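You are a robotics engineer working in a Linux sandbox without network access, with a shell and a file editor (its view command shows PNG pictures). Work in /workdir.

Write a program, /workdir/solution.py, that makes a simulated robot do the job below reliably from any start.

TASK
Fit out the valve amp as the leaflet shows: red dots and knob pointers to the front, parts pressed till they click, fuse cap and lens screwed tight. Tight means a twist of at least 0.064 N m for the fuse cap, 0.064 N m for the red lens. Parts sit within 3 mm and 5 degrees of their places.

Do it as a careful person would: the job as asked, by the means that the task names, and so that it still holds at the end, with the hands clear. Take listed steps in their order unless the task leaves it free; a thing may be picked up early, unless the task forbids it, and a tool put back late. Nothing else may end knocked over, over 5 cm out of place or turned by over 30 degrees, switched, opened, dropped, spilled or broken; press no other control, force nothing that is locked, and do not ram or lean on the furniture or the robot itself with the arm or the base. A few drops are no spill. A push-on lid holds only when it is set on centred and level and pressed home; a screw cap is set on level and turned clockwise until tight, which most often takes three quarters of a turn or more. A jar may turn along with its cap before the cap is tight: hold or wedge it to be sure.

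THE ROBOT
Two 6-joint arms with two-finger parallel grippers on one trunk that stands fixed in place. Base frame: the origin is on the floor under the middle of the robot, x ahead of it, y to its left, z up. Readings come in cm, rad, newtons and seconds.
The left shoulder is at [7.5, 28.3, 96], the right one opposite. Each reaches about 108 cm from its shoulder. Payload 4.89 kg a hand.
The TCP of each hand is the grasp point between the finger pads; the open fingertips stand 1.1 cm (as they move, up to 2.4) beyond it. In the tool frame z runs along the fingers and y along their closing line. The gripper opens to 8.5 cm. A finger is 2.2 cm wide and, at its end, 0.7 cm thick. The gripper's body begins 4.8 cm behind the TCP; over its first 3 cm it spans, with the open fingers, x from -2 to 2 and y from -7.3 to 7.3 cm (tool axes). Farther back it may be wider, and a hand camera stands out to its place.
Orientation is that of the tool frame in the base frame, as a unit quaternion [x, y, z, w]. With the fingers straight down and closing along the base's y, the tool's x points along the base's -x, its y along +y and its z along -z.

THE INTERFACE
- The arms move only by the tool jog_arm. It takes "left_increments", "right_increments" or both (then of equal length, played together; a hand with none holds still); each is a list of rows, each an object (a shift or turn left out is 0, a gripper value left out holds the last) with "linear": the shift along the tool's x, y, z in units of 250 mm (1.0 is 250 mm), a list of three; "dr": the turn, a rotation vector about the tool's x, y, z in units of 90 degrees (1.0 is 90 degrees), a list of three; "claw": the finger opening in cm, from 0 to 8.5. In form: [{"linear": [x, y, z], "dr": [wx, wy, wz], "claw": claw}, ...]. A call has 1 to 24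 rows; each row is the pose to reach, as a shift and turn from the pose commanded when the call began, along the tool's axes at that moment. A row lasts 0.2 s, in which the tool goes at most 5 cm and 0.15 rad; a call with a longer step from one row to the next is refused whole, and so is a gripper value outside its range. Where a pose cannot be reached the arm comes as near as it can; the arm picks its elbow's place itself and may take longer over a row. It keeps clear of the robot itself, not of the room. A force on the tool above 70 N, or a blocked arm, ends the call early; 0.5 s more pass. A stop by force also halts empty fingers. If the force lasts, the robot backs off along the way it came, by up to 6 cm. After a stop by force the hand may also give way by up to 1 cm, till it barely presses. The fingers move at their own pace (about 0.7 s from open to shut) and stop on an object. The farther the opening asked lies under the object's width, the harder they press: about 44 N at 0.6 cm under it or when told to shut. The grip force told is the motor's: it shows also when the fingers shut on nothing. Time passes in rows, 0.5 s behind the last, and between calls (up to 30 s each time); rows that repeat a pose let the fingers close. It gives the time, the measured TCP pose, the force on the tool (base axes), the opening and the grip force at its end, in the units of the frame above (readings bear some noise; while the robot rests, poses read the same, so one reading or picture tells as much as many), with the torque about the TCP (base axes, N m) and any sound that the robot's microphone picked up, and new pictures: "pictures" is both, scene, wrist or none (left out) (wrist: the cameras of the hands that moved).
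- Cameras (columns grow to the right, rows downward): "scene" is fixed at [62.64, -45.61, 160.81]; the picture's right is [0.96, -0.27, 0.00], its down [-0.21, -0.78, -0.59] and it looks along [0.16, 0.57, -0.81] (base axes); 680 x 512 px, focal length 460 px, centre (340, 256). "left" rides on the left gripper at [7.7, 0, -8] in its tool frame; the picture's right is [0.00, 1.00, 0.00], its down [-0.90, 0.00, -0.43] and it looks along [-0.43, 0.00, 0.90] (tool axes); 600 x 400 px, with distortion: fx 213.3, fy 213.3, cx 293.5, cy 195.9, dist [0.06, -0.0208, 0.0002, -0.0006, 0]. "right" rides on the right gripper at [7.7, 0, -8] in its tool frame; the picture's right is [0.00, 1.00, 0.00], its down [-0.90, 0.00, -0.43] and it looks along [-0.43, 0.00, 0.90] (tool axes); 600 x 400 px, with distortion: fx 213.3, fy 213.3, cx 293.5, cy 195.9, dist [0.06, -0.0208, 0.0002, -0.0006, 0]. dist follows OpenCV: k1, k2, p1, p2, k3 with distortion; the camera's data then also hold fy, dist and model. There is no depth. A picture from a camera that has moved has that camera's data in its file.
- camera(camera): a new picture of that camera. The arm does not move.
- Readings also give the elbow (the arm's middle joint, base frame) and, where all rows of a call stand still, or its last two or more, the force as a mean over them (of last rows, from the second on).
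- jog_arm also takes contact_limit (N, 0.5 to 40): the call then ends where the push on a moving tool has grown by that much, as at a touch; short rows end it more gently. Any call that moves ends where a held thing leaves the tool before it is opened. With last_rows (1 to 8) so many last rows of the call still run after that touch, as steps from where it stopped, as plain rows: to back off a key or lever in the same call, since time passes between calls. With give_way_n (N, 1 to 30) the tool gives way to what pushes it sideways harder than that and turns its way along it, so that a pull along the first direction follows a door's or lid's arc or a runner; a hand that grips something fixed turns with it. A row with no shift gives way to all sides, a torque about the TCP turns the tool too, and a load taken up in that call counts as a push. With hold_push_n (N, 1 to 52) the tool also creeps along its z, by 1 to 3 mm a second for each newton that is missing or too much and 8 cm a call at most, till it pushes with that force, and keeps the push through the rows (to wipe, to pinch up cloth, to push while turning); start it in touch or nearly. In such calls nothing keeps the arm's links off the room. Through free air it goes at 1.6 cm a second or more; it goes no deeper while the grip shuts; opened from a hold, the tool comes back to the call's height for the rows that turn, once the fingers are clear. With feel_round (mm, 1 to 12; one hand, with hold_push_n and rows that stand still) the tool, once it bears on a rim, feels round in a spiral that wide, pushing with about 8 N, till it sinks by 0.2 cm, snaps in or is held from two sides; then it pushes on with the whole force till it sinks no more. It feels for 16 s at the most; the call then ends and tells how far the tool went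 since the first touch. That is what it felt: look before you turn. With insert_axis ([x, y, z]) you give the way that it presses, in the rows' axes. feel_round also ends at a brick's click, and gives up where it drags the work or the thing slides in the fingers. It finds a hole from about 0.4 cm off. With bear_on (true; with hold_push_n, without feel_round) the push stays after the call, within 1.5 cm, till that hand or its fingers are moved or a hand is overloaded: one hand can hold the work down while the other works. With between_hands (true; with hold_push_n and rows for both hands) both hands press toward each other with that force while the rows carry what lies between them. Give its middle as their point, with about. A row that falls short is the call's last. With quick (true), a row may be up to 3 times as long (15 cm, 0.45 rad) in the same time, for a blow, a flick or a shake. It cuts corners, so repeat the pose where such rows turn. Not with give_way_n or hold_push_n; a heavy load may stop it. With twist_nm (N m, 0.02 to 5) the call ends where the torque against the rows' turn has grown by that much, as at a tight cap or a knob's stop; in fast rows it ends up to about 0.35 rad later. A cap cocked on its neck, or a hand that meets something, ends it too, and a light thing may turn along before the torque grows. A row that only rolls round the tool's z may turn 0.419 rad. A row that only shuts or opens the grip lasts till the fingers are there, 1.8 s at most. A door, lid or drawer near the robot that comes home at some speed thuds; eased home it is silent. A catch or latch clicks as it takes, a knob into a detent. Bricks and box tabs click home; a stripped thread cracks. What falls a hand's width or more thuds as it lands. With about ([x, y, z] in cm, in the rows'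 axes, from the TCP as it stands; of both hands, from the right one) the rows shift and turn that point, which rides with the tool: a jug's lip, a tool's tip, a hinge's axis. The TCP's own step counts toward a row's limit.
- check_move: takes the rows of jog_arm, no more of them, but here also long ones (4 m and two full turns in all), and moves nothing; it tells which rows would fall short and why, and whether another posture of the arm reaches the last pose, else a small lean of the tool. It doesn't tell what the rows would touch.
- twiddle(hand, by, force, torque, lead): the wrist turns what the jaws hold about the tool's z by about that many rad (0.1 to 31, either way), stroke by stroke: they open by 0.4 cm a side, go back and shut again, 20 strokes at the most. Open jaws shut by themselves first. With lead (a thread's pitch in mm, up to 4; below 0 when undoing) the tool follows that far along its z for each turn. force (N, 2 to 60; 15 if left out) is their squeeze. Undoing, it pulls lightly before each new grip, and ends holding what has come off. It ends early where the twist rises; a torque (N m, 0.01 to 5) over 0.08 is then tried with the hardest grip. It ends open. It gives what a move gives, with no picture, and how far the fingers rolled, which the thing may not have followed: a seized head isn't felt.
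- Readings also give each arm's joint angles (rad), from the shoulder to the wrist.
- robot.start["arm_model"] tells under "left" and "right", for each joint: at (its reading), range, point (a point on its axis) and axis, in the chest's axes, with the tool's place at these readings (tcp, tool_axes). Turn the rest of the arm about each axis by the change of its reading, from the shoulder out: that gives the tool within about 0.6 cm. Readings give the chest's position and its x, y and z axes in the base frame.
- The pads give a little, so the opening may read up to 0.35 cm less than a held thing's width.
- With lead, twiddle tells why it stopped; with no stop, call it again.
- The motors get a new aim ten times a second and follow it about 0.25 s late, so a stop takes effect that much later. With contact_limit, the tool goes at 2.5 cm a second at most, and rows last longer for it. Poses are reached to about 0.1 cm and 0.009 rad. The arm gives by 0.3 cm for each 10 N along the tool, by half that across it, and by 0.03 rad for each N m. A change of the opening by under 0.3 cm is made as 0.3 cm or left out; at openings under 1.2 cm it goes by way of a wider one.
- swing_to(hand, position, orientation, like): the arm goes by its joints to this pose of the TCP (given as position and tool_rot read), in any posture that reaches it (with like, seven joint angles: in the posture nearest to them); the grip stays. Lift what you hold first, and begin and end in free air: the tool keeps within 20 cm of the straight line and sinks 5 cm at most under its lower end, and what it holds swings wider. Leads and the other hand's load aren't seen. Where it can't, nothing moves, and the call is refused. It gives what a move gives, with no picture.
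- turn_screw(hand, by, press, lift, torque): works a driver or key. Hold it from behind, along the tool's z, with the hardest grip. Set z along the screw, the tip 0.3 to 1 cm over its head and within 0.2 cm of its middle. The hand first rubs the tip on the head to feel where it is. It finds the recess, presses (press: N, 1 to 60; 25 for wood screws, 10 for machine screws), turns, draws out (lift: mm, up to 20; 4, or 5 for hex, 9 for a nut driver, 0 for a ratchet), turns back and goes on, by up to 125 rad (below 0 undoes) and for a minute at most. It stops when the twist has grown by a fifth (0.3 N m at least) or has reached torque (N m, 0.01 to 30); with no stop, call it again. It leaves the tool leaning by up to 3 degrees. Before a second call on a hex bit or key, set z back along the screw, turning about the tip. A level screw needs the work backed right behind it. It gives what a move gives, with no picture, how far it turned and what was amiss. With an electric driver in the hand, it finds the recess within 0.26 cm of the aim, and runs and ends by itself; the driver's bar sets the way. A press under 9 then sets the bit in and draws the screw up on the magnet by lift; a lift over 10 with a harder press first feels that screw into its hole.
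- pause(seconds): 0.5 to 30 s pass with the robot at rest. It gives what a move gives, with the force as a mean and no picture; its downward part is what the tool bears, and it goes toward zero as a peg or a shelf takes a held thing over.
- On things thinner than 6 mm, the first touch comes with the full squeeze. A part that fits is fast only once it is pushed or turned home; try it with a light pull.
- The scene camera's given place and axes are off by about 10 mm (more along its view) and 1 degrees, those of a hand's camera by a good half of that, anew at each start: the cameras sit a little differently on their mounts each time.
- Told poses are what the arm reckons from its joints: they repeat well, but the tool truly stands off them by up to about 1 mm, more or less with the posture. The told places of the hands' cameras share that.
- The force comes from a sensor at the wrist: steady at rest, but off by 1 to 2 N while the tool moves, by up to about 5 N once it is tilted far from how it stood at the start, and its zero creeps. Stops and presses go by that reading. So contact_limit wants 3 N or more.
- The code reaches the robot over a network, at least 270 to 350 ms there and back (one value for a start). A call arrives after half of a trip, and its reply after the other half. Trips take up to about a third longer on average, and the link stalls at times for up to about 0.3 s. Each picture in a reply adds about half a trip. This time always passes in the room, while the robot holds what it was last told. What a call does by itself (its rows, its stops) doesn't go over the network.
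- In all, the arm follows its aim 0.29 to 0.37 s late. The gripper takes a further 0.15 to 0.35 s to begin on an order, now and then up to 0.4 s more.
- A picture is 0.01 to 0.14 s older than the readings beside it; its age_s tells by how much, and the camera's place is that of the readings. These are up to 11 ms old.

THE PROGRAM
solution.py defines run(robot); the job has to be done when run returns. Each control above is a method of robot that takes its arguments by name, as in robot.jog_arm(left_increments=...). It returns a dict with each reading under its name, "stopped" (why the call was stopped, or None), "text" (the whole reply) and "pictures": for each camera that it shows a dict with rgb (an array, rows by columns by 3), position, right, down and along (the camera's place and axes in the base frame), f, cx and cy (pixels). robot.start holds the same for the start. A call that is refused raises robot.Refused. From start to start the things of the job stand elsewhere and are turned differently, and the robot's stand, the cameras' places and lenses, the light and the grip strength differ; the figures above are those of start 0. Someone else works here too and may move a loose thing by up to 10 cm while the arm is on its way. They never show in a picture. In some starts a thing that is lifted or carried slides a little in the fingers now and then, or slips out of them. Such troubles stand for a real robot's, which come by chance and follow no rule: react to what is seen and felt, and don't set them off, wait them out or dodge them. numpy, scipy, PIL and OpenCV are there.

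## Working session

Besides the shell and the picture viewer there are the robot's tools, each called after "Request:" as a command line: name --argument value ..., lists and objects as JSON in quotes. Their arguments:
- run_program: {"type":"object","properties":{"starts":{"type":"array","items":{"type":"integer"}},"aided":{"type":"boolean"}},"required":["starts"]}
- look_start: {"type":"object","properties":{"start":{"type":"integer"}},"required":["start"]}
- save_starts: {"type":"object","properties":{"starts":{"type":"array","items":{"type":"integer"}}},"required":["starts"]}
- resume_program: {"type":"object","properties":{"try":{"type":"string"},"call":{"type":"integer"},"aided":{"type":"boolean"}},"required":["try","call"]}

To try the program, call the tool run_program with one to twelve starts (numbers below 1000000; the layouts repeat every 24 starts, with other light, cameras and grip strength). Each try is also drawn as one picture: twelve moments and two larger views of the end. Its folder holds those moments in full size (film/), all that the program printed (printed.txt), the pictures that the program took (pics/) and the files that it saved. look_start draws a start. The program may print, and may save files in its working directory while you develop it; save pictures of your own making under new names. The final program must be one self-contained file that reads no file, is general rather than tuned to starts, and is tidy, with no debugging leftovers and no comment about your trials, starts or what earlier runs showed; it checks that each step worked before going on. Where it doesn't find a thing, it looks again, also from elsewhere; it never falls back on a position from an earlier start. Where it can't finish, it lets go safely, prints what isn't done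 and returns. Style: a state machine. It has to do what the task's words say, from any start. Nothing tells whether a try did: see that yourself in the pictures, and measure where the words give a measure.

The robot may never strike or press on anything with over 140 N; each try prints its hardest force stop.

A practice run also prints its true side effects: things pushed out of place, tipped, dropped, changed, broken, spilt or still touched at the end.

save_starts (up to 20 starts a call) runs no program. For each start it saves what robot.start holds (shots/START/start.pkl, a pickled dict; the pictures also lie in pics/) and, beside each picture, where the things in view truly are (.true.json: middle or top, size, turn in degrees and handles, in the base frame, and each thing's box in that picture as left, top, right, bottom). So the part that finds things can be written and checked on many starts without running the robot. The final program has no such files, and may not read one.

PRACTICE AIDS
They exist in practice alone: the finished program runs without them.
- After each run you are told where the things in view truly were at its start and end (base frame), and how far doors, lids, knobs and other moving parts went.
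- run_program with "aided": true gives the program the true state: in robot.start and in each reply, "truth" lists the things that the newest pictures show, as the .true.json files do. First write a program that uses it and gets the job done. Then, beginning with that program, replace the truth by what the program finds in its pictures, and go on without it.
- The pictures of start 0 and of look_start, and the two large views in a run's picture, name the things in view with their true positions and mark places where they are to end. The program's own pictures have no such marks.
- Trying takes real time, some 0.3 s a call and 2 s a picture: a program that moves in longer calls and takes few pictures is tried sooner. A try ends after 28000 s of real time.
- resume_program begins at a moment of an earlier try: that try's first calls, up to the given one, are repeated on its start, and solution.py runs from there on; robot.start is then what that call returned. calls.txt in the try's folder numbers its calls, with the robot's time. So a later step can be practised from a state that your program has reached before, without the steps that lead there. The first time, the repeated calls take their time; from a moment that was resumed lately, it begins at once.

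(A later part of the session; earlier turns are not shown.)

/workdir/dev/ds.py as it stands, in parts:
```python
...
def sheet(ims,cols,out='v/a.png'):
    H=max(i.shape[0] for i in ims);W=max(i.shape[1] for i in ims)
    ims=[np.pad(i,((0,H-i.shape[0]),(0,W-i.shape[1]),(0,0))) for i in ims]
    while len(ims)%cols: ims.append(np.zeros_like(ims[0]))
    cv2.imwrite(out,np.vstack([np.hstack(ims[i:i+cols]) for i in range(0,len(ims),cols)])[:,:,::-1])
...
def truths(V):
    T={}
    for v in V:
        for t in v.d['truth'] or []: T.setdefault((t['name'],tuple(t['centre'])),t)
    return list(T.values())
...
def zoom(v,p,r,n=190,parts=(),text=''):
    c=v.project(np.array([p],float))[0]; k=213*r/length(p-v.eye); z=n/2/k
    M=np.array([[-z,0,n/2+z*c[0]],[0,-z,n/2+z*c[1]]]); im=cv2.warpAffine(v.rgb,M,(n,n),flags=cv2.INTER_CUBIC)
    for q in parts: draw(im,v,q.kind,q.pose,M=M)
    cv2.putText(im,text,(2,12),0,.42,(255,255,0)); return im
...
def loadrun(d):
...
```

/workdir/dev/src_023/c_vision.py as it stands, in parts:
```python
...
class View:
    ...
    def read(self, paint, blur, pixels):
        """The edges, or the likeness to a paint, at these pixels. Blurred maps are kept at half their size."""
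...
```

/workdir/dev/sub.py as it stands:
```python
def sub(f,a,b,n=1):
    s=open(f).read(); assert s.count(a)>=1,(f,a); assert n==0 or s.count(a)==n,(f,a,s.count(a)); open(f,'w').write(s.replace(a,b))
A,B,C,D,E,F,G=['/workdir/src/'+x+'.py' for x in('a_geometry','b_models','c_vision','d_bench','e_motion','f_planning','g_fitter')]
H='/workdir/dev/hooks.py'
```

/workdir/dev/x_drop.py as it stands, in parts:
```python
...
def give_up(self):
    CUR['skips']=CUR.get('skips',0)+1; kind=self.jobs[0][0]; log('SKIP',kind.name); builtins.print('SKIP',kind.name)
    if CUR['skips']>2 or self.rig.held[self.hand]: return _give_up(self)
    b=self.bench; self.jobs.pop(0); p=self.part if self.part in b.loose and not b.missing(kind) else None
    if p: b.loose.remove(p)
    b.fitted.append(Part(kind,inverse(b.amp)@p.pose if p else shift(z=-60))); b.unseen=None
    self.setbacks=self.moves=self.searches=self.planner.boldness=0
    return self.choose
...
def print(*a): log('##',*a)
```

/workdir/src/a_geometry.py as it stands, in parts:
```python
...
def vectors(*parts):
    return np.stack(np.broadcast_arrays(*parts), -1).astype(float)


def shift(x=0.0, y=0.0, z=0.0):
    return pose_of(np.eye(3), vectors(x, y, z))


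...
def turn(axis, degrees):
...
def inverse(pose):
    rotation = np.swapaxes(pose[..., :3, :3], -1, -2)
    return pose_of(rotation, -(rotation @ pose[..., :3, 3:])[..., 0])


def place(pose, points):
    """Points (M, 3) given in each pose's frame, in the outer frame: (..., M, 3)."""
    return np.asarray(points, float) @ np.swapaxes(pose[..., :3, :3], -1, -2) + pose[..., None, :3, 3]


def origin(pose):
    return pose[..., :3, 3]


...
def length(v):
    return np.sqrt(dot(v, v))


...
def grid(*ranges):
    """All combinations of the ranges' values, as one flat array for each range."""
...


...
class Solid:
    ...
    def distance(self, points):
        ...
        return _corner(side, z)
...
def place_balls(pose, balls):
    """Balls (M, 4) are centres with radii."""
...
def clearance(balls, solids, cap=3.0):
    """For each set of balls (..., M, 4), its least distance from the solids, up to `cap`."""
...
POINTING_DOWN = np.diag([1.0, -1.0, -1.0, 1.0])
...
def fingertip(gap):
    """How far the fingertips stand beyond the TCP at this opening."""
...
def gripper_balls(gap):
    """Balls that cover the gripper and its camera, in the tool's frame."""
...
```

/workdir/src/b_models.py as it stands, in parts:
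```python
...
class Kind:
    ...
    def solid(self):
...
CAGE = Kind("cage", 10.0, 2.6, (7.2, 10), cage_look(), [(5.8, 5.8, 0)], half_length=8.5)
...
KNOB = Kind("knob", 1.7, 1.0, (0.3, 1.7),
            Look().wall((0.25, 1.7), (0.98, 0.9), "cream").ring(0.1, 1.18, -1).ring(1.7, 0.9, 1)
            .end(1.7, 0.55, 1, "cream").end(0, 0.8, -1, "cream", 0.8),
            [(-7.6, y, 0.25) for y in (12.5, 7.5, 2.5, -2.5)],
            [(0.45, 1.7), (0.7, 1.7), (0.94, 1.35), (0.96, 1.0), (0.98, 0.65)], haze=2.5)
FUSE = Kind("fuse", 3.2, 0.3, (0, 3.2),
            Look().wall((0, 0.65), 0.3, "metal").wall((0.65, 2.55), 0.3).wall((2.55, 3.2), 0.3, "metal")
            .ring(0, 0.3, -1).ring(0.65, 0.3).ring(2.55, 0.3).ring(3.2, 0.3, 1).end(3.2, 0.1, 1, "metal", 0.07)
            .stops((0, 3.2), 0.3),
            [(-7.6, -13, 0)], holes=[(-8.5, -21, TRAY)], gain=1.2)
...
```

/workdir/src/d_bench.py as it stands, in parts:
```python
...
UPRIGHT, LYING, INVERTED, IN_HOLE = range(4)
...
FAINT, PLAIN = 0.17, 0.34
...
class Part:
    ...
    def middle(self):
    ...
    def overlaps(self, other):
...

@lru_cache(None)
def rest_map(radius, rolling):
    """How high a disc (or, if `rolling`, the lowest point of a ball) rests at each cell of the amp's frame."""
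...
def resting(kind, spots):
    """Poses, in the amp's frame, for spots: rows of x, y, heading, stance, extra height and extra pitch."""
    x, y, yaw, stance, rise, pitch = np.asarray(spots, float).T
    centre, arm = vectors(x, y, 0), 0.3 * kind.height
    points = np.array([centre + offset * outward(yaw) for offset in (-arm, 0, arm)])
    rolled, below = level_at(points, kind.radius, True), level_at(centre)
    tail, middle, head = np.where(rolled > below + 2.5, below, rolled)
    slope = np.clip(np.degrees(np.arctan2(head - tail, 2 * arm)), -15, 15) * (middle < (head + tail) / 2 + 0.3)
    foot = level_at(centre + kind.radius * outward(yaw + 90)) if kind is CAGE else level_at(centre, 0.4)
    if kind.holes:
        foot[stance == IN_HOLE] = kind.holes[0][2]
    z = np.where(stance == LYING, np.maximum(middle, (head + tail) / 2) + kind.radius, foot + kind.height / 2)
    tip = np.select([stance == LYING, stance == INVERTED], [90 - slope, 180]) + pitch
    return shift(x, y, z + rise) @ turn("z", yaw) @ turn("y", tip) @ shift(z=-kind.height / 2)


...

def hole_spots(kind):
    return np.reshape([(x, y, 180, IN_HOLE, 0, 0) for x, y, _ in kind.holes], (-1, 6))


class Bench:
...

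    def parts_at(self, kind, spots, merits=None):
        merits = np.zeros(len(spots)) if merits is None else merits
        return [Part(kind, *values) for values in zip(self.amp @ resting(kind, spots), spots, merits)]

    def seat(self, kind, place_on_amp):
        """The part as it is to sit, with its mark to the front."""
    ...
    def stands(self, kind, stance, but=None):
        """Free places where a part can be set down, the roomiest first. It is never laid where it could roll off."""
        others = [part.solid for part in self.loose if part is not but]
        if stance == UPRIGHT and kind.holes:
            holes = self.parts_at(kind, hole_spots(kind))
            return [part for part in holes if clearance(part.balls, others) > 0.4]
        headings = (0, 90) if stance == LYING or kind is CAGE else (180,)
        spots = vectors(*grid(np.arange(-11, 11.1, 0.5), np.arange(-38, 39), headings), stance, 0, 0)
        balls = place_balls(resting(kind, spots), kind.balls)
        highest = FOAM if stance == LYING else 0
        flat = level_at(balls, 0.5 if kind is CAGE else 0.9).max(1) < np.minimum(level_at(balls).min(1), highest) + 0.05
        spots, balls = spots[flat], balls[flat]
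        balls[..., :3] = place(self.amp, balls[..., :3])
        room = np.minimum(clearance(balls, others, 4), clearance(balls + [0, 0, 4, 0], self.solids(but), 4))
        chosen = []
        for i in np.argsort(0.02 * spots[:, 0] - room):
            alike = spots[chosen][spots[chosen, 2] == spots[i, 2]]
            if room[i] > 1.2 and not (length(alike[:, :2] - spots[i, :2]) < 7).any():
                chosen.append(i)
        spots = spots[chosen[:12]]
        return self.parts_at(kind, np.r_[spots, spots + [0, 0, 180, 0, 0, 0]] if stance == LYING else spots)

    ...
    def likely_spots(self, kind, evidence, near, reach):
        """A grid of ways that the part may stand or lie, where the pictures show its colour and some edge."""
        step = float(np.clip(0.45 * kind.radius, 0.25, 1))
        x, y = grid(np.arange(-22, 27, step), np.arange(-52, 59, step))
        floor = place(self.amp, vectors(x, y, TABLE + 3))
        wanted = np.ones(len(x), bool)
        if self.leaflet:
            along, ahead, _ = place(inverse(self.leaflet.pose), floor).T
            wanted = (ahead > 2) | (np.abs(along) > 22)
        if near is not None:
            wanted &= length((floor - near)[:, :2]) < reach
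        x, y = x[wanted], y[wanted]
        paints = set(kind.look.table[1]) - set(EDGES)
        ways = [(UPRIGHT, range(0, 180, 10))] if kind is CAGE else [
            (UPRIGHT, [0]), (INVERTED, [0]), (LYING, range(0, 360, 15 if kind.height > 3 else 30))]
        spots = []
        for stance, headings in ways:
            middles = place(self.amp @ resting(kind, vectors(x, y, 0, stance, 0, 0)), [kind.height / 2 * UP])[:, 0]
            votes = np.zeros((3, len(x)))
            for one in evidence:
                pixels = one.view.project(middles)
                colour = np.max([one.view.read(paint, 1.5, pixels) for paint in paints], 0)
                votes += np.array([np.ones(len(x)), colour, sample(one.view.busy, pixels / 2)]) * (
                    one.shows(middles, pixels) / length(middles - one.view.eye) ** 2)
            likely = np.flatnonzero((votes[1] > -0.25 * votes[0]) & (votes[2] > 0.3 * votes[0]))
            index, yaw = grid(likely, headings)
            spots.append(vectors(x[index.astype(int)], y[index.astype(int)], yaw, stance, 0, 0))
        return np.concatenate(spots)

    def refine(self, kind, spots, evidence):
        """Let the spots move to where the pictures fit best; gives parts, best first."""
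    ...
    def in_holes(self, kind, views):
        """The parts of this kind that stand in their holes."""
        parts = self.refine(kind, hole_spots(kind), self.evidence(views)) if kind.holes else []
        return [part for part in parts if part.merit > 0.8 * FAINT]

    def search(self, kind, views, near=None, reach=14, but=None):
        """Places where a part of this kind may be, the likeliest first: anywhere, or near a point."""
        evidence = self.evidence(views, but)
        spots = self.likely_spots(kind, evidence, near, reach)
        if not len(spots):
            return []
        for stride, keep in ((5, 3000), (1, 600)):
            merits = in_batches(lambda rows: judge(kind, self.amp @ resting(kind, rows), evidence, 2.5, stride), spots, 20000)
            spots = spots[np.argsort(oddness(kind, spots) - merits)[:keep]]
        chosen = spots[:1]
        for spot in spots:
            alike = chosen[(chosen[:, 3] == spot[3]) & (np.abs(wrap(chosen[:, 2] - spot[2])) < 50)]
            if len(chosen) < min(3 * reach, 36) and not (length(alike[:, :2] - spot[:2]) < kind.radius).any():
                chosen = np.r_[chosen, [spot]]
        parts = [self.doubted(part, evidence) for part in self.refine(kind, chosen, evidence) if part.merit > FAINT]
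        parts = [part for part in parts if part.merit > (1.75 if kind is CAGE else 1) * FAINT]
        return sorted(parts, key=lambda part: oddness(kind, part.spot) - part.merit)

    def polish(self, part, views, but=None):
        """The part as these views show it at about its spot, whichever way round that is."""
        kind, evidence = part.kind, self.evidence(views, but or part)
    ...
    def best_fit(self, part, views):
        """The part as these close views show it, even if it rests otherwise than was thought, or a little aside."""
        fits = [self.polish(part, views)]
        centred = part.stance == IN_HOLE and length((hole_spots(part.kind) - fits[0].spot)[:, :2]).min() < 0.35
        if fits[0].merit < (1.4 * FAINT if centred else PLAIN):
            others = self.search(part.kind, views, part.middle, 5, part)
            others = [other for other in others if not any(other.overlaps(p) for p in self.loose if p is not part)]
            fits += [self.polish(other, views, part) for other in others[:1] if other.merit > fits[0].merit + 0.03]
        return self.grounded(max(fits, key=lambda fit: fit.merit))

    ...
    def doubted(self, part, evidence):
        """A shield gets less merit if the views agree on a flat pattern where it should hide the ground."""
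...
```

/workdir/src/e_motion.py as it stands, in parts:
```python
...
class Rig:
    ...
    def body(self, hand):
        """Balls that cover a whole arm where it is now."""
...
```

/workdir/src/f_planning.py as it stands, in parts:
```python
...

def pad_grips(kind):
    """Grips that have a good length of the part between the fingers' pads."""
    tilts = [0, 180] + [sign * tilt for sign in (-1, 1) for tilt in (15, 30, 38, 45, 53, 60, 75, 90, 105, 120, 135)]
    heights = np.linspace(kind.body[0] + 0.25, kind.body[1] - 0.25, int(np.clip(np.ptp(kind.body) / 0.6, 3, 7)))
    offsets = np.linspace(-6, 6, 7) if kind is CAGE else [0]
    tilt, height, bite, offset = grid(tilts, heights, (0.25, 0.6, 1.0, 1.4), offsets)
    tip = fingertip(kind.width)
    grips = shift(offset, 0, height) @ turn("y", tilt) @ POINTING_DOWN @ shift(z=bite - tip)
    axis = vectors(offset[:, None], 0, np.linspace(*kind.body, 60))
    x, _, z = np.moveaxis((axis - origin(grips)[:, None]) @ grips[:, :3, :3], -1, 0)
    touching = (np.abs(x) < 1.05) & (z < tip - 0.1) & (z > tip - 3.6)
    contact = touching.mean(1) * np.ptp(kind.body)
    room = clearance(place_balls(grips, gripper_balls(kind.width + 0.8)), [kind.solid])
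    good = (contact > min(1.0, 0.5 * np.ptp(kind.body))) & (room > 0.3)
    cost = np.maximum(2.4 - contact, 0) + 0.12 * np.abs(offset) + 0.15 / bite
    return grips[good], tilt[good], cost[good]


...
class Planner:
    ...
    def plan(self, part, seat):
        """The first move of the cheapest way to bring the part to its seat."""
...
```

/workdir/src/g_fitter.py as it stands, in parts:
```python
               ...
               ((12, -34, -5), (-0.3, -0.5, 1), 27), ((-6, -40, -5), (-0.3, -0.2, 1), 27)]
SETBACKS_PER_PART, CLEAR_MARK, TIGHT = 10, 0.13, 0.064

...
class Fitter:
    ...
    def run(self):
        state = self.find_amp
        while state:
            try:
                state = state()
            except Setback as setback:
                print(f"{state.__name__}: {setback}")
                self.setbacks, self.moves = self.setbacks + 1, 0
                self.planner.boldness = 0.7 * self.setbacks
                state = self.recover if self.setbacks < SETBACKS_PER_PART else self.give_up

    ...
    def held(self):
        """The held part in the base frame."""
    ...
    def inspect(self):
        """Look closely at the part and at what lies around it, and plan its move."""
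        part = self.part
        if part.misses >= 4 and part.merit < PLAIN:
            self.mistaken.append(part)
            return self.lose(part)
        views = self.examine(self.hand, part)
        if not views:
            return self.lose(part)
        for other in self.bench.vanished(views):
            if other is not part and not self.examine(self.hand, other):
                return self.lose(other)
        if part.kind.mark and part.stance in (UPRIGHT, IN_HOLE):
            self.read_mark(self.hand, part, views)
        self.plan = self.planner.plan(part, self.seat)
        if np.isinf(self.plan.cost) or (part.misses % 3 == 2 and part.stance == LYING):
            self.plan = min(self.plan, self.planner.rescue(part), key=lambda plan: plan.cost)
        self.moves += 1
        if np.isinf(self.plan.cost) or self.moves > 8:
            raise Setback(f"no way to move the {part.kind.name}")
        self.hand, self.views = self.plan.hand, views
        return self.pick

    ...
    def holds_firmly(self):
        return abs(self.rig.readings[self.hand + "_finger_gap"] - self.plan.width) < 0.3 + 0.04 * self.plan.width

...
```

```bash
cd /workdir && python - <<'E'
exec(open('dev/sub.py').read())
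s=open(F).read()
a=s.index('def pad_grips'); b=s.index('@lru_cache(None)\ndef grips_of')
s=s[:a]+'''def contact_of(kind, grips):
    """How much of the part's length lies between the pads at each grip; none where the part is in the gripper's way."""
    tip = fingertip(kind.width)
    offset = origin(grips @ shift(z=tip))[:, :1] * (kind is CAGE)
    axis = vectors(offset, 0, np.linspace(*kind.body, 60))
    x, _, z = np.moveaxis((axis - origin(grips)[:, None]) @ grips[:, :3, :3], -1, 0)
    touching = (np.abs(x) < 1.05) & (z < tip - 0.1) & (z > tip - 3.6)
    room = clearance(place_balls(grips, gripper_balls(kind.width + 0.8)), [kind.solid])
    return touching.mean(1) * np.ptp(kind.body) * (room > 0.3)


def pad_grips(kind):
    """Grips that have a good length of the part between the pads."""
    tilts = [0, 180] + [sign * tilt for sign in (-1, 1) for tilt in (15, 30, 38, 45, 53, 60, 75, 90, 105, 120, 135)]
    heights = np.linspace(kind.body[0] + 0.25, kind.body[1] - 0.25, int(np.clip(np.ptp(kind.body) / 0.6, 3, 7)))
    offsets = np.linspace(-6, 6, 7) if kind is CAGE else [0]
    tilt, height, bite, offset = grid(tilts, heights, (0.25, 0.6, 1.0, 1.4), offsets)
    grips = shift(offset, 0, height) @ turn("y", tilt) @ POINTING_DOWN @ shift(z=bite - fingertip(kind.width))
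    contact = contact_of(kind, grips, offset[:, None])
    good = contact > min(1.0, 0.5 * np.ptp(kind.body))
    cost = np.maximum(2.4 - contact, 0) + 0.12 * np.abs(offset) + 0.15 / bite
    return grips[good], tilt[good], cost[good]


def corner_grips(kind):
    """Last resorts for a tiny part that has fallen over: the fingers' corners reach just past its axis."""
    tilt, height = grid([sign * tilt for sign in (-1, 1) for tilt in (38, 45, 90, 120, 127)],
                        np.linspace(-0.4, kind.body[1] - 0.4, 8))
    side, corner = np.sign(tilt), np.where(np.abs(tilt) > 90, -1.1, 1.1)
    grips = (shift(-0.75 * kind.radius * side, 0, height) @ turn("y", tilt) @ POINTING_DOWN
             @ shift(corner * side, 0, -fingertip(kind.width)))
    contact = contact_of(kind, grips)
    good = contact > 0.45 * kind.radius
    return grips[good], tilt[good], 7 - contact[good]


'''+s[b:]
s=s.replace('''def contact_of(kind, grips):''','''def contact_of(kind, grips, offset=0):''').replace('''    tip = fingertip(kind.width)
    offset = origin(grips @ shift(z=tip))[:, :1] * (kind is CAGE)
    axis = vectors(offset, 0, np.linspace(*kind.body, 60))
''','''    tip, axis = fingertip(kind.width), vectors(offset, 0, np.linspace(*kind.body, 60))
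''').replace("How much of the part's length lies between the pads at each grip; none where the part is in the gripper's way.","How much of the part's length is between the pads at each grip; none where it is in the gripper's way.")
open(F,'w').write(s)
sub(G,'''        return abs(self.rig.readings[self.hand + "_finger_gap"] - self.plan.width) < 0.3 + 0.04 * self.plan.width''',
'''        return 0.96 * self.plan.width - 0.3 < self.rig.readings[self.hand + "_finger_gap"] < 1.04 * self.plan.width + 0.4''')
E
export OMP_NUM_THREADS=1; time timeout 570 python dev/deadends.py 12 fuse:L lens:LI  knob:LI "fuse cap:LI"; grep -h -A9 "DROP knob" runs/025*/log.txt | grep "DROP\|exam\|plan" | cut -c1-150
```

```text
fuse L 022002022222 | 4,-18,15 Rr90>L>Rr90>L>Rr90>L>Rr90>L>Rr90>L>Rr90>L>Rr90>L> | -13,-21,288 R | 14,2,351 R | 1,-12,133 R | OK -1,-29,145 r120>L>l45 | 7,-25,20 r120>L>l38 |
lens L 033203023303 | 4,-18,15 R | 14,2,351 R | 1,-12,133 R | 15,-23,298 R | OK -1,-29,145 l75>L>l38>U>r0 | -8,-16,293 l90>L>l38>U>l0 |
lens I 333403030300 | 14,2,351 R | 1,-12,133 R | -6,41,115 R | 15,-23,298 R | 14,-34,47 R | OK 4,-18,15 r120>L>l45>U>l0 | -1,-29,145 l120>L>l38>U>r0 |
knob L 332334330333 | 16,-14,284 R | OK -7,-37,6 l90>L>l53>U>l0 | 14,-28,342 r90>L>l53>U>l0 |
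knob I 004000000400 | -7,-37,6 R | 14,-28,342 R | -8,26,210 R | 10,-26,314 R | -3,-36,18 R | OK -6,27,33 Rr130>L>l90>L>l53>U>l0 | -7,9,280 Rr150>L>l90>L>l53>U>l0 |
fuse cap L 333303023333 | 14,2,351 R | 1,-12,133 R | OK 4,-18,15 Rr90>L>r38>U>r0 | -1,-29,145 r90>L>r53>U>r0 |
fuse cap I 333033030330 | 15,-17,233 R | 1,-12,133 R | -6,41,115 R | 14,-34,47 R | OK 4,-18,15 r135>L>l45>U>r0 | -1,-29,145 r120>L>l53>U>l0 |
1938 DROP knob [-3.59 -4.86 12.14] tilt0
1985   exam l 3 knob [  3.6   3.4  -2.1   1.    0.2 -22.9] m0.49 ERR[11.11 -4.17  0.08] tilt0 yaw178.9
2001   exam r 2 knob [  2.9 -20.    0.    0.   -0.    0. ] m0.55 ERR[ 0.04 -0.02  0.03] tilt0 yaw150.0
2001   plan 4.9 right tilt15 lean15 tip0.5 w 2.0 -> None
1397 DROP knob [  9.76 -24.49   2.73] tilt0
1432   exam r 2 knob [  9.7 -24.5   0.    0.   -0.    0. ] m0.57 ERR[-0.03  0.05  0.02] tilt0 yaw-145.1
1432   plan 3.9 right tilt0 lean0 tip0.4 w 2.0 -> None
2068 DROP knob [ -2.65 -16.82   9.77] tilt0
2108   exam r 2 knob [ -2.1 -20.5   0.    0.   -0.1   0. ] m0.50 ERR[ 0.01 -0.04 -0.04] tilt0 yaw126.9
2138   plan 4.0 right tilt0 lean0 tip0.4 w 2.0 -> None
1319 DROP knob [  1.88 -17.63  11.7 ] tilt0
1352   exam r 2 knob [ -2.6 -20.    0.    0.   -0.    0. ] m0.48 ERR[0.05 0.02 0.03] tilt0 yaw129.9
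1352   plan 3.9 right tilt0 lean0 tip0.5 w 2.0 -> None
1685 DROP knob [ -1.   -12.63  22.31] tilt1
1745   exam l 5 knob [ 3.7  1.2  0.7  1.  -0.   1.7] m0.51 ERR[11.25 -1.27  0.25] tilt0 yaw-179.2
1786   exam l 6 knob [  3.9   1.6 181.5   1.   -0.1  -3.5] m0.49 ERR[11.39 -0.86  0.08] tilt0 yaw-178.5
1814   exam l 6 knob [  3.9   2.2 357.    1.    0.   -0.6] m0.37 ERR[11.39 -0.21 -0.12] tilt0 yaw177.1
real	3m55.643s
user	7m15.810s
sys	0m1.849s
```

```bash
cd /workdir && cat > /tmp/t.py <<'E'
exec(open('dev/ds.py').read())
np.set_printoptions(precision=2,suppress=True,linewidth=200)
for k in (KNOB,FUSE):
  for fn in (pad_grips,corner_grips):
    g,t,c=fn(k); 
    for G_,tt,cc in zip(g,t,c):
        if tt>100 and k is KNOB or k is FUSE and fn is corner_grips and tt>0:
            b=place_balls(G_,gripper_balls(k.width+.6)); print(k.name,fn.__name__,tt,'cost%.2f'%cc,'overfloor %.2f'%(k.height-(b[:,2]+b[:,3]).max()),'depth %.2f'%(-(b[:,0]-b[:,3]).min()))
E
python /tmp/t.py
```

```text
knob pad_grips 180.0 cost1.90 overfloor 0.58 depth 10.20
knob pad_grips 180.0 cost1.41 overfloor 0.18 depth 10.20
knob pad_grips 180.0 cost1.11 overfloor -0.22 depth 10.20
knob pad_grips 180.0 cost2.16 overfloor 0.48 depth 10.20
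knob pad_grips 180.0 cost1.46 overfloor 0.13 depth 10.20
knob pad_grips 180.0 cost1.15 overfloor -0.27 depth 10.20
knob pad_grips 180.0 cost1.11 overfloor -0.67 depth 10.20
knob pad_grips 180.0 cost1.72 overfloor 0.03 depth 10.20
knob pad_grips 180.0 cost1.25 overfloor -0.32 depth 10.20
knob pad_grips 180.0 cost1.15 overfloor -0.72 depth 10.20
knob pad_grips 180.0 cost1.11 overfloor -1.12 depth 10.20
knob pad_grips 105.0 cost2.18 overfloor -1.39 depth 0.47
knob pad_grips 105.0 cost1.32 overfloor -1.48 depth 0.81
knob pad_grips 105.0 cost1.22 overfloor -1.59 depth 1.20
knob pad_grips 105.0 cost1.18 overfloor -1.69 depth 1.59
knob pad_grips 105.0 cost1.74 overfloor -1.84 depth 0.47
knob pad_grips 105.0 cost1.25 overfloor -1.93 depth 0.81
knob pad_grips 105.0 cost1.15 overfloor -2.04 depth 1.20
knob pad_grips 105.0 cost1.11 overfloor -2.14 depth 1.59
knob pad_grips 105.0 cost1.67 overfloor -2.29 depth 0.47
knob pad_grips 105.0 cost1.32 overfloor -2.38 depth 0.81
knob pad_grips 105.0 cost1.22 overfloor -2.49 depth 1.20
knob pad_grips 105.0 cost1.18 overfloor -2.59 depth 1.59
knob pad_grips 120.0 cost1.41 overfloor -0.05 depth 1.01
knob pad_grips 120.0 cost1.15 overfloor -0.25 depth 1.35
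knob pad_grips 120.0 cost1.11 overfloor -0.45 depth 1.70
knob pad_grips 120.0 cost2.00 overfloor -0.33 depth 0.70
knob pad_grips 120.0 cost1.25 overfloor -0.50 depth 1.01
knob pad_grips 120.0 cost1.15 overfloor -0.70 depth 1.35
knob pad_grips 120.0 cost1.11 overfloor -0.90 depth 1.70
knob pad_grips 120.0 cost1.60 overfloor -0.78 depth 0.70
knob pad_grips 120.0 cost1.25 overfloor -0.95 depth 1.01
knob pad_grips 120.0 cost1.15 overfloor -1.15 depth 1.35
knob pad_grips 120.0 cost1.11 overfloor -1.35 depth 1.70
knob pad_grips 135.0 cost1.69 overfloor 0.01 depth 1.14
knob pad_grips 135.0 cost1.15 overfloor -0.27 depth 1.42
knob pad_grips 135.0 cost1.11 overfloor -0.56 depth 1.71
knob pad_grips 135.0 cost2.09 overfloor -0.19 depth 0.89
knob pad_grips 135.0 cost1.25 overfloor -0.44 depth 1.14
knob pad_grips 135.0 cost1.15 overfloor -0.72 depth 1.42
knob pad_grips 135.0 cost1.11 overfloor -1.01 depth 1.71
knob pad_grips 135.0 cost1.65 overfloor -0.64 depth 0.89
knob pad_grips 135.0 cost1.25 overfloor -0.89 depth 1.14
knob pad_grips 135.0 cost1.15 overfloor -1.17 depth 1.42
knob pad_grips 135.0 cost1.11 overfloor -1.46 depth 1.71
knob corner_grips 120.0 cost6.35 overfloor 0.00 depth 0.69
knob corner_grips 120.0 cost6.11 overfloor -0.24 depth 0.69
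knob corner_grips 120.0 cost5.88 overfloor -0.48 depth 0.69
knob corner_grips 120.0 cost5.65 overfloor -0.73 depth 0.69
knob corner_grips 120.0 cost5.74 overfloor -0.97 depth 0.69
knob corner_grips 120.0 cost6.00 overfloor -1.21 depth 0.69
knob corner_grips 120.0 cost6.23 overfloor -1.45 depth 0.69
knob corner_grips 127.0 cost6.39 overfloor -0.08 depth 0.69
knob corner_grips 127.0 cost6.14 overfloor -0.33 depth 0.69
knob corner_grips 127.0 cost5.90 overfloor -0.57 depth 0.69
knob corner_grips 127.0 cost5.69 overfloor -0.81 depth 0.69
knob corner_grips 127.0 cost5.86 overfloor -1.06 depth 0.69
knob corner_grips 127.0 cost6.09 overfloor -1.30 depth 0.69
fuse corner_grips 38.0 cost6.79 overfloor -17.56 depth 0.19
fuse corner_grips 38.0 cost6.73 overfloor -18.01 depth 0.19
fuse corner_grips 38.0 cost6.79 overfloor -18.47 depth 0.19
fuse corner_grips 38.0 cost6.73 overfloor -18.93 depth 0.19
fuse corner_grips 38.0 cost6.73 overfloor -19.38 depth 0.19
fuse corner_grips 38.0 cost6.73 overfloor -19.84 depth 0.19
fuse corner_grips 38.0 cost6.73 overfloor -20.30 depth 0.19
fuse corner_grips 45.0 cost6.79 overfloor -15.68 depth 0.19
fuse corner_grips 45.0 cost6.73 overfloor -16.14 depth 0.19
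fuse corner_grips 45.0 cost6.79 overfloor -16.60 depth 0.19
fuse corner_grips 45.0 cost6.73 overfloor -17.05 depth 0.19
fuse corner_grips 45.0 cost6.79 overfloor -17.51 depth 0.19
fuse corner_grips 45.0 cost6.73 overfloor -17.97 depth 0.19
fuse corner_grips 45.0 cost6.79 overfloor -18.42 depth 0.19
fuse corner_grips 90.0 cost6.52 overfloor -2.11 depth 0.23
fuse corner_grips 90.0 cost6.09 overfloor -2.57 depth 0.23
fuse corner_grips 90.0 cost5.61 overfloor -3.03 depth 0.23
fuse corner_grips 90.0 cost5.19 overfloor -3.49 depth 0.23
fuse corner_grips 90.0 cost4.92 overfloor -3.94 depth 0.23
fuse corner_grips 90.0 cost4.92 overfloor -4.40 depth 0.23
fuse corner_grips 120.0 cost6.73 overfloor 1.27 depth 0.19
fuse corner_grips 120.0 cost6.79 overfloor 0.81 depth 0.19
fuse corner_grips 120.0 cost6.73 overfloor 0.36 depth 0.19
fuse corner_grips 120.0 cost6.79 overfloor -0.10 depth 0.19
fuse corner_grips 120.0 cost6.73 overfloor -0.56 depth 0.19
fuse corner_grips 120.0 cost6.73 overfloor -1.02 depth 0.19
fuse corner_grips 120.0 cost6.73 overfloor -1.47 depth 0.19
fuse corner_grips 127.0 cost6.79 overfloor 1.42 depth 0.19
fuse corner_grips 127.0 cost6.79 overfloor 0.96 depth 0.19
fuse corner_grips 127.0 cost6.73 overfloor 0.51 depth 0.19
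fuse corner_grips 127.0 cost6.79 overfloor 0.05 depth 0.19
fuse corner_grips 127.0 cost6.73 overfloor -0.41 depth 0.19
fuse corner_grips 127.0 cost6.79 overfloor -0.86 depth 0.19
fuse corner_grips 127.0 cost6.73 overfloor -1.32 depth 0.19
```

```bash
cd /workdir && python - <<'E'
exec(open('dev/sub.py').read())
sub(F,'np.linspace(-0.4, kind.body[1] - 0.4, 8))','np.linspace(-0.6, kind.body[1] - 0.4, 8))')
sub(F,'shift(-0.75 * kind.radius * side, 0, height)','shift((0.04 - 0.85 * kind.radius) * side, 0, height)')
# seats as holes; no candidates inside fitted parts
sub(D,'''    if kind.holes:
        foot[stance == IN_HOLE] = kind.holes[0][2]
''','''    holes, sunk = np.array([*kind.holes, *kind.seats]), stance == IN_HOLE
    foot[sunk] = holes[length(centre[sunk, None, :2] - holes[:, :2]).argmin(1), 2]
''')
sub(D,'''def hole_spots(kind):
    return np.reshape([(x, y, 180, IN_HOLE, 0, 0) for x, y, _ in kind.holes], (-1, 6))
''','''def hole_spots(holes):
    return np.reshape([(x, y, 180, IN_HOLE, 0, 0) for x, y, _ in holes], (-1, 6))
''')
sub(D,'self.parts_at(kind, hole_spots(kind))','self.parts_at(kind, hole_spots(kind.holes))')
sub(D,'self.refine(kind, hole_spots(kind), ','self.refine(kind, hole_spots(kind.holes), ')
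sub(D,'''        centred = part.stance == IN_HOLE and length((hole_spots(part.kind) - fits[0].spot)[:, :2]).min() < 0.35
''','''        aside = length((hole_spots(part.kind.holes) - fits[0].spot)[:, :2]).min(initial=1)
        centred = part.stance == IN_HOLE and aside < 0.35
''')
sub(D,'''                chosen = np.r_[chosen, [spot]]
        parts = [self.doubted(part, evidence) for part in self.refine(kind, chosen, evidence) if part.merit > FAINT]
        parts = [part for part in parts if part.merit > (1.75 if kind is CAGE else 1) * FAINT]
''','''                chosen = np.r_[chosen, [spot]]
        if near is not None:
            below = [seat for seat in kind.seats if length((place(self.amp, [seat])[0] - near)[:2]) < 2]
            chosen = np.r_[chosen, hole_spots(below) + [0, 0, 0, 0, 0.3, 0]]
        parts = [self.doubted(part, evidence) for part in self.refine(kind, chosen, evidence) if part.merit > FAINT]
        parts = [part for part in parts if part.merit > (1.75 if kind is CAGE else 1) * FAINT and self.has_room(part)]
''')
sub(D,'''    def parts_at(self''','''    def has_room(self, part):
        """Whether the part is clear of the fitted ones, but for one that it covers in its seat."""
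        part = replace(part, pose=inverse(self.amp) @ part.pose)
        return not any(part.overlaps(other) for other in self.fitted if part.stance != IN_HOLE or other.kind is part.kind)

    def parts_at(self''')
sub(D,'''        if near is not None:
            wanted &= length((floor - near)[:, :2]) < reach
''','''        if near is not None:
            wanted &= length((floor - near)[:, :2]) < reach
        for part in self.fitted:
            wanted &= part.solid.distance(vectors(x, y, part.middle[2])) > 0
''')
sub(G,'''        if part.misses >= 4 and part.merit < PLAIN:
''','''        if part.misses >= (3 if part.merit < PLAIN else 5):
''')
sub(G,'''        if np.isinf(self.plan.cost) or self.moves > 8:
''','''        if np.isinf(self.plan.cost) or self.moves > 8:
            part.misses += 1
''')
sub(G,'SETBACKS_PER_PART, CLEAR_MARK, TIGHT = 10,','SETBACKS_PER_PART, CLEAR_MARK, TIGHT = 14,')
sub(G,'self.planner.boldness = 0.7 * self.setbacks','self.planner.boldness = 0.7 * min(self.setbacks, 5)')
sub('dev/x_drop.py',"or self.rig.held[self.hand]","or not self.hand or self.rig.held[self.hand]")
E
grep -n "hole_spots" src/*.py dev/ds.py; export OMP_NUM_THREADS=1; time timeout 570 python dev/deadends.py 8 fuse:L knob:I; sed -n 7,46p runs/025_start24/log.txt | cut -c1-150
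```

```text
src/d_bench.py:95:def hole_spots(holes):
src/d_bench.py:146:            holes = self.parts_at(kind, hole_spots(kind.holes))
src/d_bench.py:224:        parts = self.refine(kind, hole_spots(kind.holes), self.evidence(views)) if kind.holes else []
src/d_bench.py:243:            chosen = np.r_[chosen, hole_spots(below) + [0, 0, 0, 0, 0.3, 0]]
src/d_bench.py:266:        aside = length((hole_spots(part.kind.holes) - fits[0].spot)[:, :2]).min(initial=1)
fuse L 02200202 | 4,-18,15 Rr90>L>Rr90>L>Rr90>L>Rr90>L>Rr90>L>Rr90>L>Rr90>L> | -13,-21,288 R | 14,2,351 R | 1,-12,133 R | OK -1,-29,145 r120>L>l45 | 7,-25,20 r120>L>l38 |
knob I 30333333 | 14,-28,342 R | OK -7,-37,6 r120>L>l53>U>l0 | -6,27,33 l120>L>l53>U>l0 |
 164 DROP power valve [ 5.92 11.73  9.15] tilt1
 168 ## carry: dropped
 170 ## the power valve is no longer where it was
 185   stock cag51 rec40 pow42 cap43 cap43 kno51 kno50 kno48 kno40 fus57 len44 shi54 shi45 shi44 sma44 sma41 sma41 fus30
 202   stock cag51 rec40 pow42 cap43 cap43 kno51 kno50 kno48 kno40 fus57 len44 shi54 shi45 shi44 sma44 sma41 sma41 fus30
 251   amp [81.46  8.48 79.69] -0.05 ['left', 'right'] True
 274   exam l 0 power valve [ 19.5  19.8 282.4   1.    0.   -0.6] m0.19 ERR[12.5  -8.75 -3.75] tilt0 yaw132.3
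 274   stock cag51 rec40 pow42 cap43 cap43 kno51 kno50 kno48 kno40 fus57 len44 shi54 shi45 shi44 sma44 sma41 sma41 fus30
 322   amp [81.46  8.48 79.69] -0.05 ['left', 'right'] True
 348   exam l 0 power valve [ 20.   18.2 283.6   1.   -0.1   2.2] m0.24 ERR[ 12.99 -10.37  -3.83] tilt0 yaw-46.5
 361   exam l 0 power valve [  5.7  11.8 299.6   2.   -0.1   6.1] m0.28 ERR[-0.11  0.2   0.74] tilt0 yaw-158.5
 361   stock cag51 rec40 pow42 cap43 cap43 kno51 kno50 kno48 kno40 fus57 len44 shi54 shi45 shi44 sma44 sma41 sma41 fus30
 373   exam l 2 power valve [  7.1  28.5 180.    3.    0.    0. ] m0.33 ERR[ 0.05 -0.05  0.03] tilt0 yaw29.9
 373   mark 2 ERR[ 0.05 -0.05  0.03] tilt0 yaw-0.3
 373   plan 2.2 left tilt15 lean15 tip3.1 w 2.9 -> None
 394   held mark [0.08 0.67] ERR[ 0.03 -0.06 -0.08] tilt1 yaw-0.1
 402    call 4.5 F [1.2 0.5 2.3] M-0.030 gap 2.88 over0.06  the force on the tool change
 403   held mark [-0.5   0.59] ERR[-0.07 -0.01 -0.05] tilt0 yaw-0.5
 413    press 6@0.05 13@0.04 18@0.03 23@-0.07 2@-0.07 click
 418 ## power valve fitted
 462   amp [81.46  8.48 79.69] -0.05 ['left', 'right'] True
 485   exam l 0 power valve [  2.7   6.1 268.9   1.    0.1   0.8] m0.24 ERR[-0.06 -0.05 -0.06] tilt92
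 485   stock cag51 rec40 cap43 cap43 kno51 kno50 kno48 kno40 fus57 len44 shi54 shi45 shi44 sma44 sma41 sma41 fus30
 531   amp [81.46  8.48 79.69] -0.05 ['left', 'right'] True
 531   stock cag51 rec40 cap43 cap43 kno51 kno50 kno48 kno40 fus57 len44 shi54 shi45 shi44 sma44 sma41 sma41 fus30
 579   amp [81.46  8.48 79.69] -0.05 ['left', 'right'] True
 605   exam l 0 power valve [10.6  9.7 88.5  1.  -0.1  0.4] m0.19 ERR[ 4.81 -1.9  -8.44] tilt0 yaw88.4
 628   exam l 0 power valve [ 10.6  -8.1 270.7   1.    0.    0.5] m0.18 ERR[  7.84 -14.22  -5.32] tilt92
 628   stock cag51 rec40 cap43 cap43 kno51 kno50 kno48 kno40 fus57 len44 shi54 shi45 shi44 sma44 sma41 sma41 fus30
 679   amp [81.46  8.48 79.69] -0.05 ['left', 'right'] True
 702   exam l 0 power valve [ 19.5  20.1 281.8   1.   -0.   -1.1] m0.22 ERR[13.68  8.48 -8.89] tilt0 yaw101.7
 720   exam l 0 power valve [  2.6   6.1 269.1   1.    0.1   1.1] m0.23 ERR[-0.09 -0.03 -0.01] tilt92
 720   stock cag51 rec40 cap43 cap43 kno51 kno50 kno48 kno40 fus57 len44 shi54 shi45 shi44 sma44 sma41 sma41 fus30
 771   amp [81.46  8.48 79.69] -0.05 ['left', 'right'] True
 771   stock cag51 rec40 cap43 cap43 kno51 kno50 kno48 kno40 fus57 len44 shi54 shi45 shi44 sma44 sma41 sma41 fus30
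 819   amp [81.46  8.48 79.69] -0.05 ['left', 'right'] True
 819 ## can't find a power valve
 819   stock cag51 rec40 cap43 cap43 kno51 kno50 kno48 kno40 fus57 len44 shi54 shi45 shi44 sma44 sma41 sma41 fus30
 819 SKIP power valve
 830   exam l 2 rectifier [  7.  22. 180.   3.   0.   0.] m0.33 ERR[ 0.02 -0.04  0.03] tilt0 yaw-15.1
real	0m43.462s
user	1m20.607s
sys	0m0.764s
```

```bash
cd /workdir && sed -n 1,215p src/c_vision.py
```

```text
# ---------------------------------------------------------------- pictures

@dataclass
class Camera:
    """A camera's error of place (a shift and a rotation vector in its axes) and how it sees the tray."""
    error: np.ndarray = field(default_factory=lambda: np.zeros(6))
    grey: np.ndarray = field(default_factory=lambda: np.full(3, 120.0))

    def corrected(self, told):
        return told @ shift(*self.error[:3]) @ spin(self.error[3:])


@lru_cache(None)
def pixel_rays(lens, width, height):
    """Unit rays, in the camera's axes, through every second pixel."""
    f, cx, cy, *distortion = lens
    pixels = np.stack(np.meshgrid(np.arange(0, width, 2.0), np.arange(0, height, 2.0)), -1)
    return lens_rays(lens, pixels.reshape(-1, 2)).astype(np.float32)


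def lens_rays(lens, pixels):
    f, cx, cy, *distortion = lens
    matrix = np.array([[f, 0, cx], [0, f, cy], [0, 0, 1]])
    flat = cv2.undistortPoints(np.reshape(pixels, (-1, 1, 2)), matrix, np.array(distortion))[:, 0]
    return unit(np.c_[flat, np.ones(len(flat))])


class View:
    """One picture with the place it was taken from; `screens` are the robot's solids in it."""

    def __init__(self, picture, camera, screens, tool=None):
        self.rgb, self.camera, self.screens, self.tool = picture["rgb"], camera, screens, tool
        self.told = aimed(picture["position"], picture["along"], picture["right"])
        self.lens = (picture["f"], picture["cx"], picture["cy"], *picture.get("dist", np.zeros(5)))
        self.size, self.maps = np.array(self.rgb.shape[1::-1]), {}
        self.relocate()

    def relocate(self):
        self.pose = self.camera.corrected(self.told)
        self.eye = origin(self.pose)

    def project(self, points):
        """Pixels of points; those behind the camera or far out of the picture get -99."""
        f, cx, cy, k1, k2, p1, p2, _ = (float(value) for value in self.lens)
        local = (points - self.eye.astype(points.dtype)) @ self.pose[:3, :3].astype(points.dtype)
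        depth = np.maximum(local[..., 2], 1e-3)
        x, y = local[..., 0] / depth, local[..., 1] / depth
        r2 = x * x + y * y
        scale = 1 + k1 * r2 + k2 * r2 * r2 + 2 * p1 * y + 2 * p2 * x
        pixels = np.stack([cx + f * (x * scale + p2 * r2), cy + f * (y * scale + p1 * r2)], -1)
        pixels[r2 > 3] = -99
        return pixels

    def on_level(self, pixels, height):
        rays = lens_rays(self.lens, pixels) @ self.pose[:3, :3].T
        return self.eye + rays * ((height - self.eye[2]) / np.minimum(rays[:, 2:], -1e-3))

    def depth_of(self, solids):
        """The distance to the nearest of these solids and the robot's, for every second pixel."""
        rays = pixel_rays(self.lens, *self.size) @ self.pose[:3, :3].T.astype(np.float32)
        depth = np.full(len(rays), 999, np.float32)
        for solid in [*solids, *self.screens]:
            way = origin(solid.pose) - self.eye
            cone = np.sqrt(max(dot(way, way) - dot(solid.half, solid.half), 0))
            hit = np.flatnonzero(rays @ way.astype(np.float32) > (cone or -np.inf))
            depth[hit] = np.minimum(depth[hit], solid.depth(self.eye, rays[hit]))
        return depth.reshape(-1, (self.size[0] + 1) // 2)

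    @cached_property
    def dots(self):
        """Pixels of small, bright red spots on a light ground."""
        red, green, blue = cv2.split(cv2.GaussianBlur(self.rgb.astype(np.float32), (0, 0), 0.6))
        ground = cv2.morphologyEx(green, cv2.MORPH_CLOSE, cv2.getStructuringElement(cv2.MORPH_ELLIPSE, (17, 17)))
        redness = np.clip((red - green) / (ground + 10) - 0.1, 0, None)
        light = (green > 0.75 * ground) & (red < 1.25 * green) & (ground > 70)
        spots = (redness > 0.08) & (green < 0.85 * ground) & (red > 0.65 * ground)
        count, labels, stats, _ = cv2.connectedComponentsWithStats(spots.astype(np.uint8))
        found = []
        for i in range(1, count):
            x, y, width, height, area = stats[i]
            if area < 3 or max(width, height) > 18 or min(x, y, *(self.size - [x + width, y + height])) < 4:
                continue
            window = np.s_[y - 3:y + height + 3, x - 3:x + width + 3]
            away = cv2.distanceTransform((labels[window] != i).astype(np.uint8), cv2.DIST_L2, 3)
            if light[window][(away > 1.5) & (away < 3)].mean() > 0.6:
                moments = cv2.moments(redness[window] * (away < 1.5))
                found.append((x - 3 + moments["m10"] / moments["m00"], y - 3 + moments["m01"] / moments["m00"]))
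        return np.reshape(found, (-1, 2))

    @cached_property
    def edges(self):
        """Edge strength from 0 to 1, as a vector at twice the angle of the gradient."""
        image = np.log(cv2.GaussianBlur(self.rgb.astype(np.float32), (0, 0), 0.8) + 20)
        grey = image.mean(2, keepdims=True)
        image = grey + 1.5 * (image - grey)
        x, y = cv2.Sobel(image, -1, 1, 0, scale=1 / 8), cv2.Sobel(image, -1, 0, 1, scale=1 / 8)
        doubled = np.dstack([(x * x - y * y).mean(2), 2 * (x * y).mean(2)])
        strength = np.sqrt(length(doubled)) + 1e-6
        peak = cv2.GaussianBlur(cv2.dilate(strength, np.ones((3, 3))), (0, 0), 0.7)
        noise = 0.008 + 1.5 * np.median(strength)
        return doubled * ((strength / peak) ** 2 / (strength ** 2 + noise ** 2))[..., None]

    @cached_property
    def busy(self):
        """How strong the strongest edge near every second pixel is."""
        return cv2.dilate(cv2.GaussianBlur(length(self.edges), (0, 0), 1), np.ones((25, 25)))[::2, ::2] * 1.5

    @cached_property
    def tones(self):
        """Lightness, redness and yellowness, as logarithms relative to the tray's grey."""
        red, green, blue = cv2.split(np.log((cv2.GaussianBlur(self.rgb.astype(np.float32), (0, 0), 0.8) + 6)
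                                            / (self.camera.grey + 6)))
        return np.dstack([(red + green + blue) / 3, red - green, green - blue]).astype(np.float32)

    @cached_property
    def texture(self):
        """Fine detail, with its contrast evened out."""
        tones = self.tones * np.float32([1, 1.5, 1.5])
        detail = cv2.GaussianBlur(tones, (0, 0), 0.5) - cv2.GaussianBlur(tones, (0, 0), 2)
        contrast = np.sqrt(cv2.GaussianBlur(dot(detail, detail), (0, 0), 2) + 0.05 ** 2)
        return np.dstack([detail / contrast[..., None], 2 * self.edges])

    @cached_property
    def commonness(self):
        """The density of each pixel's tone among those of the picture."""
        steps = np.float32([0.15, 0.03, 0.03])
        cells = tuple(np.clip(self.tones / steps + 32, 0, 63).astype(int).transpose(2, 0, 1))
        counted = np.ravel_multi_index(cells, (64,) * 3)[::2, ::2][self.depth_of([]) > 100]
        counts = np.bincount(counted, minlength=64 ** 3).reshape((64,) * 3)
        return gaussian_filter(counts / counts.sum() / steps.prod(), 0.8)[cells].astype(np.float32)

    def likeness(self, paint):
        """How much more each pixel looks like the paint than like the picture at large, from -1 to 1."""
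        offs = [((self.tones - np.float32(mean)) / np.float32(spread), np.prod(spread)) for mean, spread in PAINTS[paint]]
        density = np.mean([np.exp(-dot(off, off) / 2) / np.float32(15.75 * room) for off, room in offs], 0)
        return np.tanh(0.4 * np.log((density + 0.05) / (self.commonness + 0.5)))

    def read(self, paint, blur, pixels):
        """The edges, or the likeness to a paint, at these pixels. Blurred maps are kept at half their size."""
        if (paint, 0) not in self.maps:
            self.maps[paint, 0] = self.edges if paint == "edge" else self.likeness(paint).astype(np.float32)
        if (paint, blur) not in self.maps:
            gain = np.float32(np.hypot(1, blur / 1.1) if paint == "edge" else 1)
            self.maps[paint, blur] = gain * cv2.GaussianBlur(self.maps[paint, 0], (0, 0), blur)[::2, ::2]
        return sample(self.maps[paint, blur], pixels / 2 if blur else pixels)


def sample(image, pixels, mode=cv2.INTER_LINEAR):
    """The image's values at pixels (..., 2); 0 outside."""
    flat = pixels.reshape(-1, 2).astype(np.float32)
    padded = np.pad(flat, ((0, -len(flat) % 1024 or 1024), (0, 0))).reshape(-1, 1024, 2)
    values = cv2.remap(image, padded, None, mode)
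    return values.reshape((-1,) + image.shape[2:])[:len(flat)].reshape(pixels.shape[:-1] + image.shape[2:])


# ---------------------------------------------------------------- finding the amp

def guess_amp(views, not_at=()):
    """The amp's rough pose from its red and cream top and the pink foam beside it."""
    points = vectors(*np.meshgrid(np.arange(-13.0, 14), np.arange(-24.0, 41), indexing="ij"), 0)
    template = np.full(points.shape, (125, 120, 115), np.float32)
    for solid, colour in ((PLATE, (205, 195, 160)), (FRONT_STRIP, (115, 35, 40)), (TRANSFORMER, (45, 45, 45)),
                          (BIG_FOAM, (190, 105, 120)), (SMALL_FOAM, (170, 105, 115))):
        template[solid.distance(points + origin(solid.pose) * UP) <= 0] = colour
    floor = vectors(*np.meshgrid(np.arange(-60.0, 201), np.arange(-130.0, 131), indexing="ij"), PLATE_HEIGHT)

    def traits(rgb):
        red, green, blue = cv2.split(np.log(cv2.GaussianBlur(rgb, (0, 0), 0.8) + 15))
        return np.dstack([0.7 * green, 2 * (red - green), 2 * (blue - green)])

    maps = []
    for view in views:
        pixels = view.project(floor)
        seen = sample(view.depth_of([]), pixels / 2, cv2.INTER_NEAREST) > 100
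        flat = traits(sample(cv2.GaussianBlur(view.rgb, (0, 0), 1).astype(np.float32), pixels))
        flat[~seen] = flat[seen].mean(0)
        maps.append(flat + RANDOM.normal(0, 0.05, flat.shape).astype(np.float32))
    guesses = []
    for yaw in range(-90, 91, 3):
        rotation = cv2.getRotationMatrix2D((130, 130), -yaw, 1)
        scores = [cv2.matchTemplate(cv2.warpAffine(m, rotation, (261, 261), borderMode=cv2.BORDER_REPLICATE),
                                    traits(template), cv2.TM_CCOEFF_NORMED) for m in maps]
        total = (np.clip(scores, 0, 1) ** 4).sum(0)
        row, column = np.unravel_index(total.argmax(), total.shape)
        amp = shift(70, 0, PLATE_HEIGHT) @ turn("z", yaw) @ shift(row - 117, column - 106)
        if all(length(origin(amp) - origin(wrong)) > 6 for wrong in not_at):
            guesses.append((total.max(), amp))
    return max(guesses, key=lambda guess: guess[0], default=(0, None))[1]


def match_dots(view, amp, solids, reach):
    """The plate's dots that the view shows, and their pixels, if the amp is within `reach` of `amp`."""
    dots = place(amp, RED_DOTS)
    rims = dots[:, None] + 0.3 * vectors([1, -1, 0, 0], [0, 0, 1, -1], 0)
    depth = sample(view.depth_of(solids), view.project(rims) / 2, cv2.INTER_NEAREST)
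    dots = np.flatnonzero((depth > length(rims - view.eye) - 0.6).all(1) | (reach > 2))
    best = (0, RED_DOTS[:0], view.dots[:0])
    if len(view.dots) and len(dots):
        seen = place(inverse(amp), view.on_level(view.dots, amp[2, 3]))
        for yaw, scale in product(np.linspace(-2.5, 2.5, 11) * reach, 1 + np.linspace(-0.04, 0.04, 7) * reach):
            model = scale * place(turn("z", yaw), RED_DOTS[dots])
            offsets = seen[None] - model[:, None]
            for offset in offsets[length(offsets) < reach]:
                misses = length(offsets - offset)
                hit = misses.min(1) < 0.45
                merit = hit.sum() - 0.1 * length(offset) - misses.min(1)[hit].mean()
                if merit > best[0]:
                    best = merit, RED_DOTS[dots][hit], view.dots[misses.argmin(1)[hit]]
    return best[1:]


def adjust(amp, sightings, cameras=()):
    """Fit the amp's pose, and these cameras' errors, to (view, dots, pixels) sightings."""
```

```bash
cd /workdir && cat > /tmp/t.py <<'E'
exec(open('dev/ds.py').read())
np.set_printoptions(precision=2,suppress=True,linewidth=200)
ims=[]
D,V=loadrun('025_start24'); amp=D['amp']
p=place(amp,[(2.7,6.1,1.6)])[0]
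for v in V:
    if 466<v.d['time']<486: ims.append(zoom(v,p,7,260,text='%.0f'%v.d['time']))
D,V=loadrun('025_start28'); amp=D['amp']
W=[v for v in V if 936<v.d['time']<1000]
for t in truths(W):
    if t['name']=='small valve': print(place(inverse(amp),[t['centre']])[0],t['tilt'],t['yaw'])
p=place(amp,[(-2,-2,1.6)])[0]
for v in W[:4]: ims.append(zoom(v,p,7,260,text='%.0f'%v.d['time']))
sheet(ims,5)
E
python /tmp/t.py; sed -n 92,104p runs/025_start28/log.txt | cut -c1-150
```

```text
[-3.04  1.15  3.01] 43 -64.0
[-1.95  6.55  2.91] 0 -89.0
[-1.95 12.15  2.91] 0 -89.0
 936 DROP small valve [-2.08  1.06  8.46] tilt0
 940 ## carry: dropped
 941 ## the small valve is no longer where it was
 988   exam r 0 small valve [  1.1 -10.6 250.2   1.   -0.    0.4] m0.21 ERR[  4.11 -11.78  -1.99] tilt43
1002   exam r 0 small valve [  3.7  -9.8 259.1   1.   -0.1  -3.3] m0.18 ERR[  6.78 -10.94   4.3 ] tilt43
1002   stock kno50 kno47 kno43 kno42 fus56 len40 shi53 shi41 shi40 fus25
1026   stock kno50 kno47 kno43 kno42 fus56 len40 shi53 shi41 shi40 fus25
1074   amp [76.44  8.44 79.69] -0.06 ['left', 'right'] True
1098   exam l 0 small valve [  9.7   5.1 259.1   1.   -0.    0.7] m0.33 ERR[11.62 -1.46 -1.88] tilt0 yaw-102.0
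1114   exam l 0 small valve [ 10.8  10.2 258.    1.   -0.1   2.1] m0.30 ERR[13.89  9.   -6.63] tilt43
1128   exam l 0 small valve [ 10.6   6.4 152.5   2.    0.    3.7] m0.30 ERR[13.63  5.19 -5.45] tilt43
1146   exam l 0 small valve [11.2 -4.1 78.   1.   0.   1.4] m0.26 ERR[14.24 -5.28 -6.26] tilt43
1146   stock kno50 kno47 kno43 kno42 fus56 len40 shi53 shi41 shi40 fus25
```

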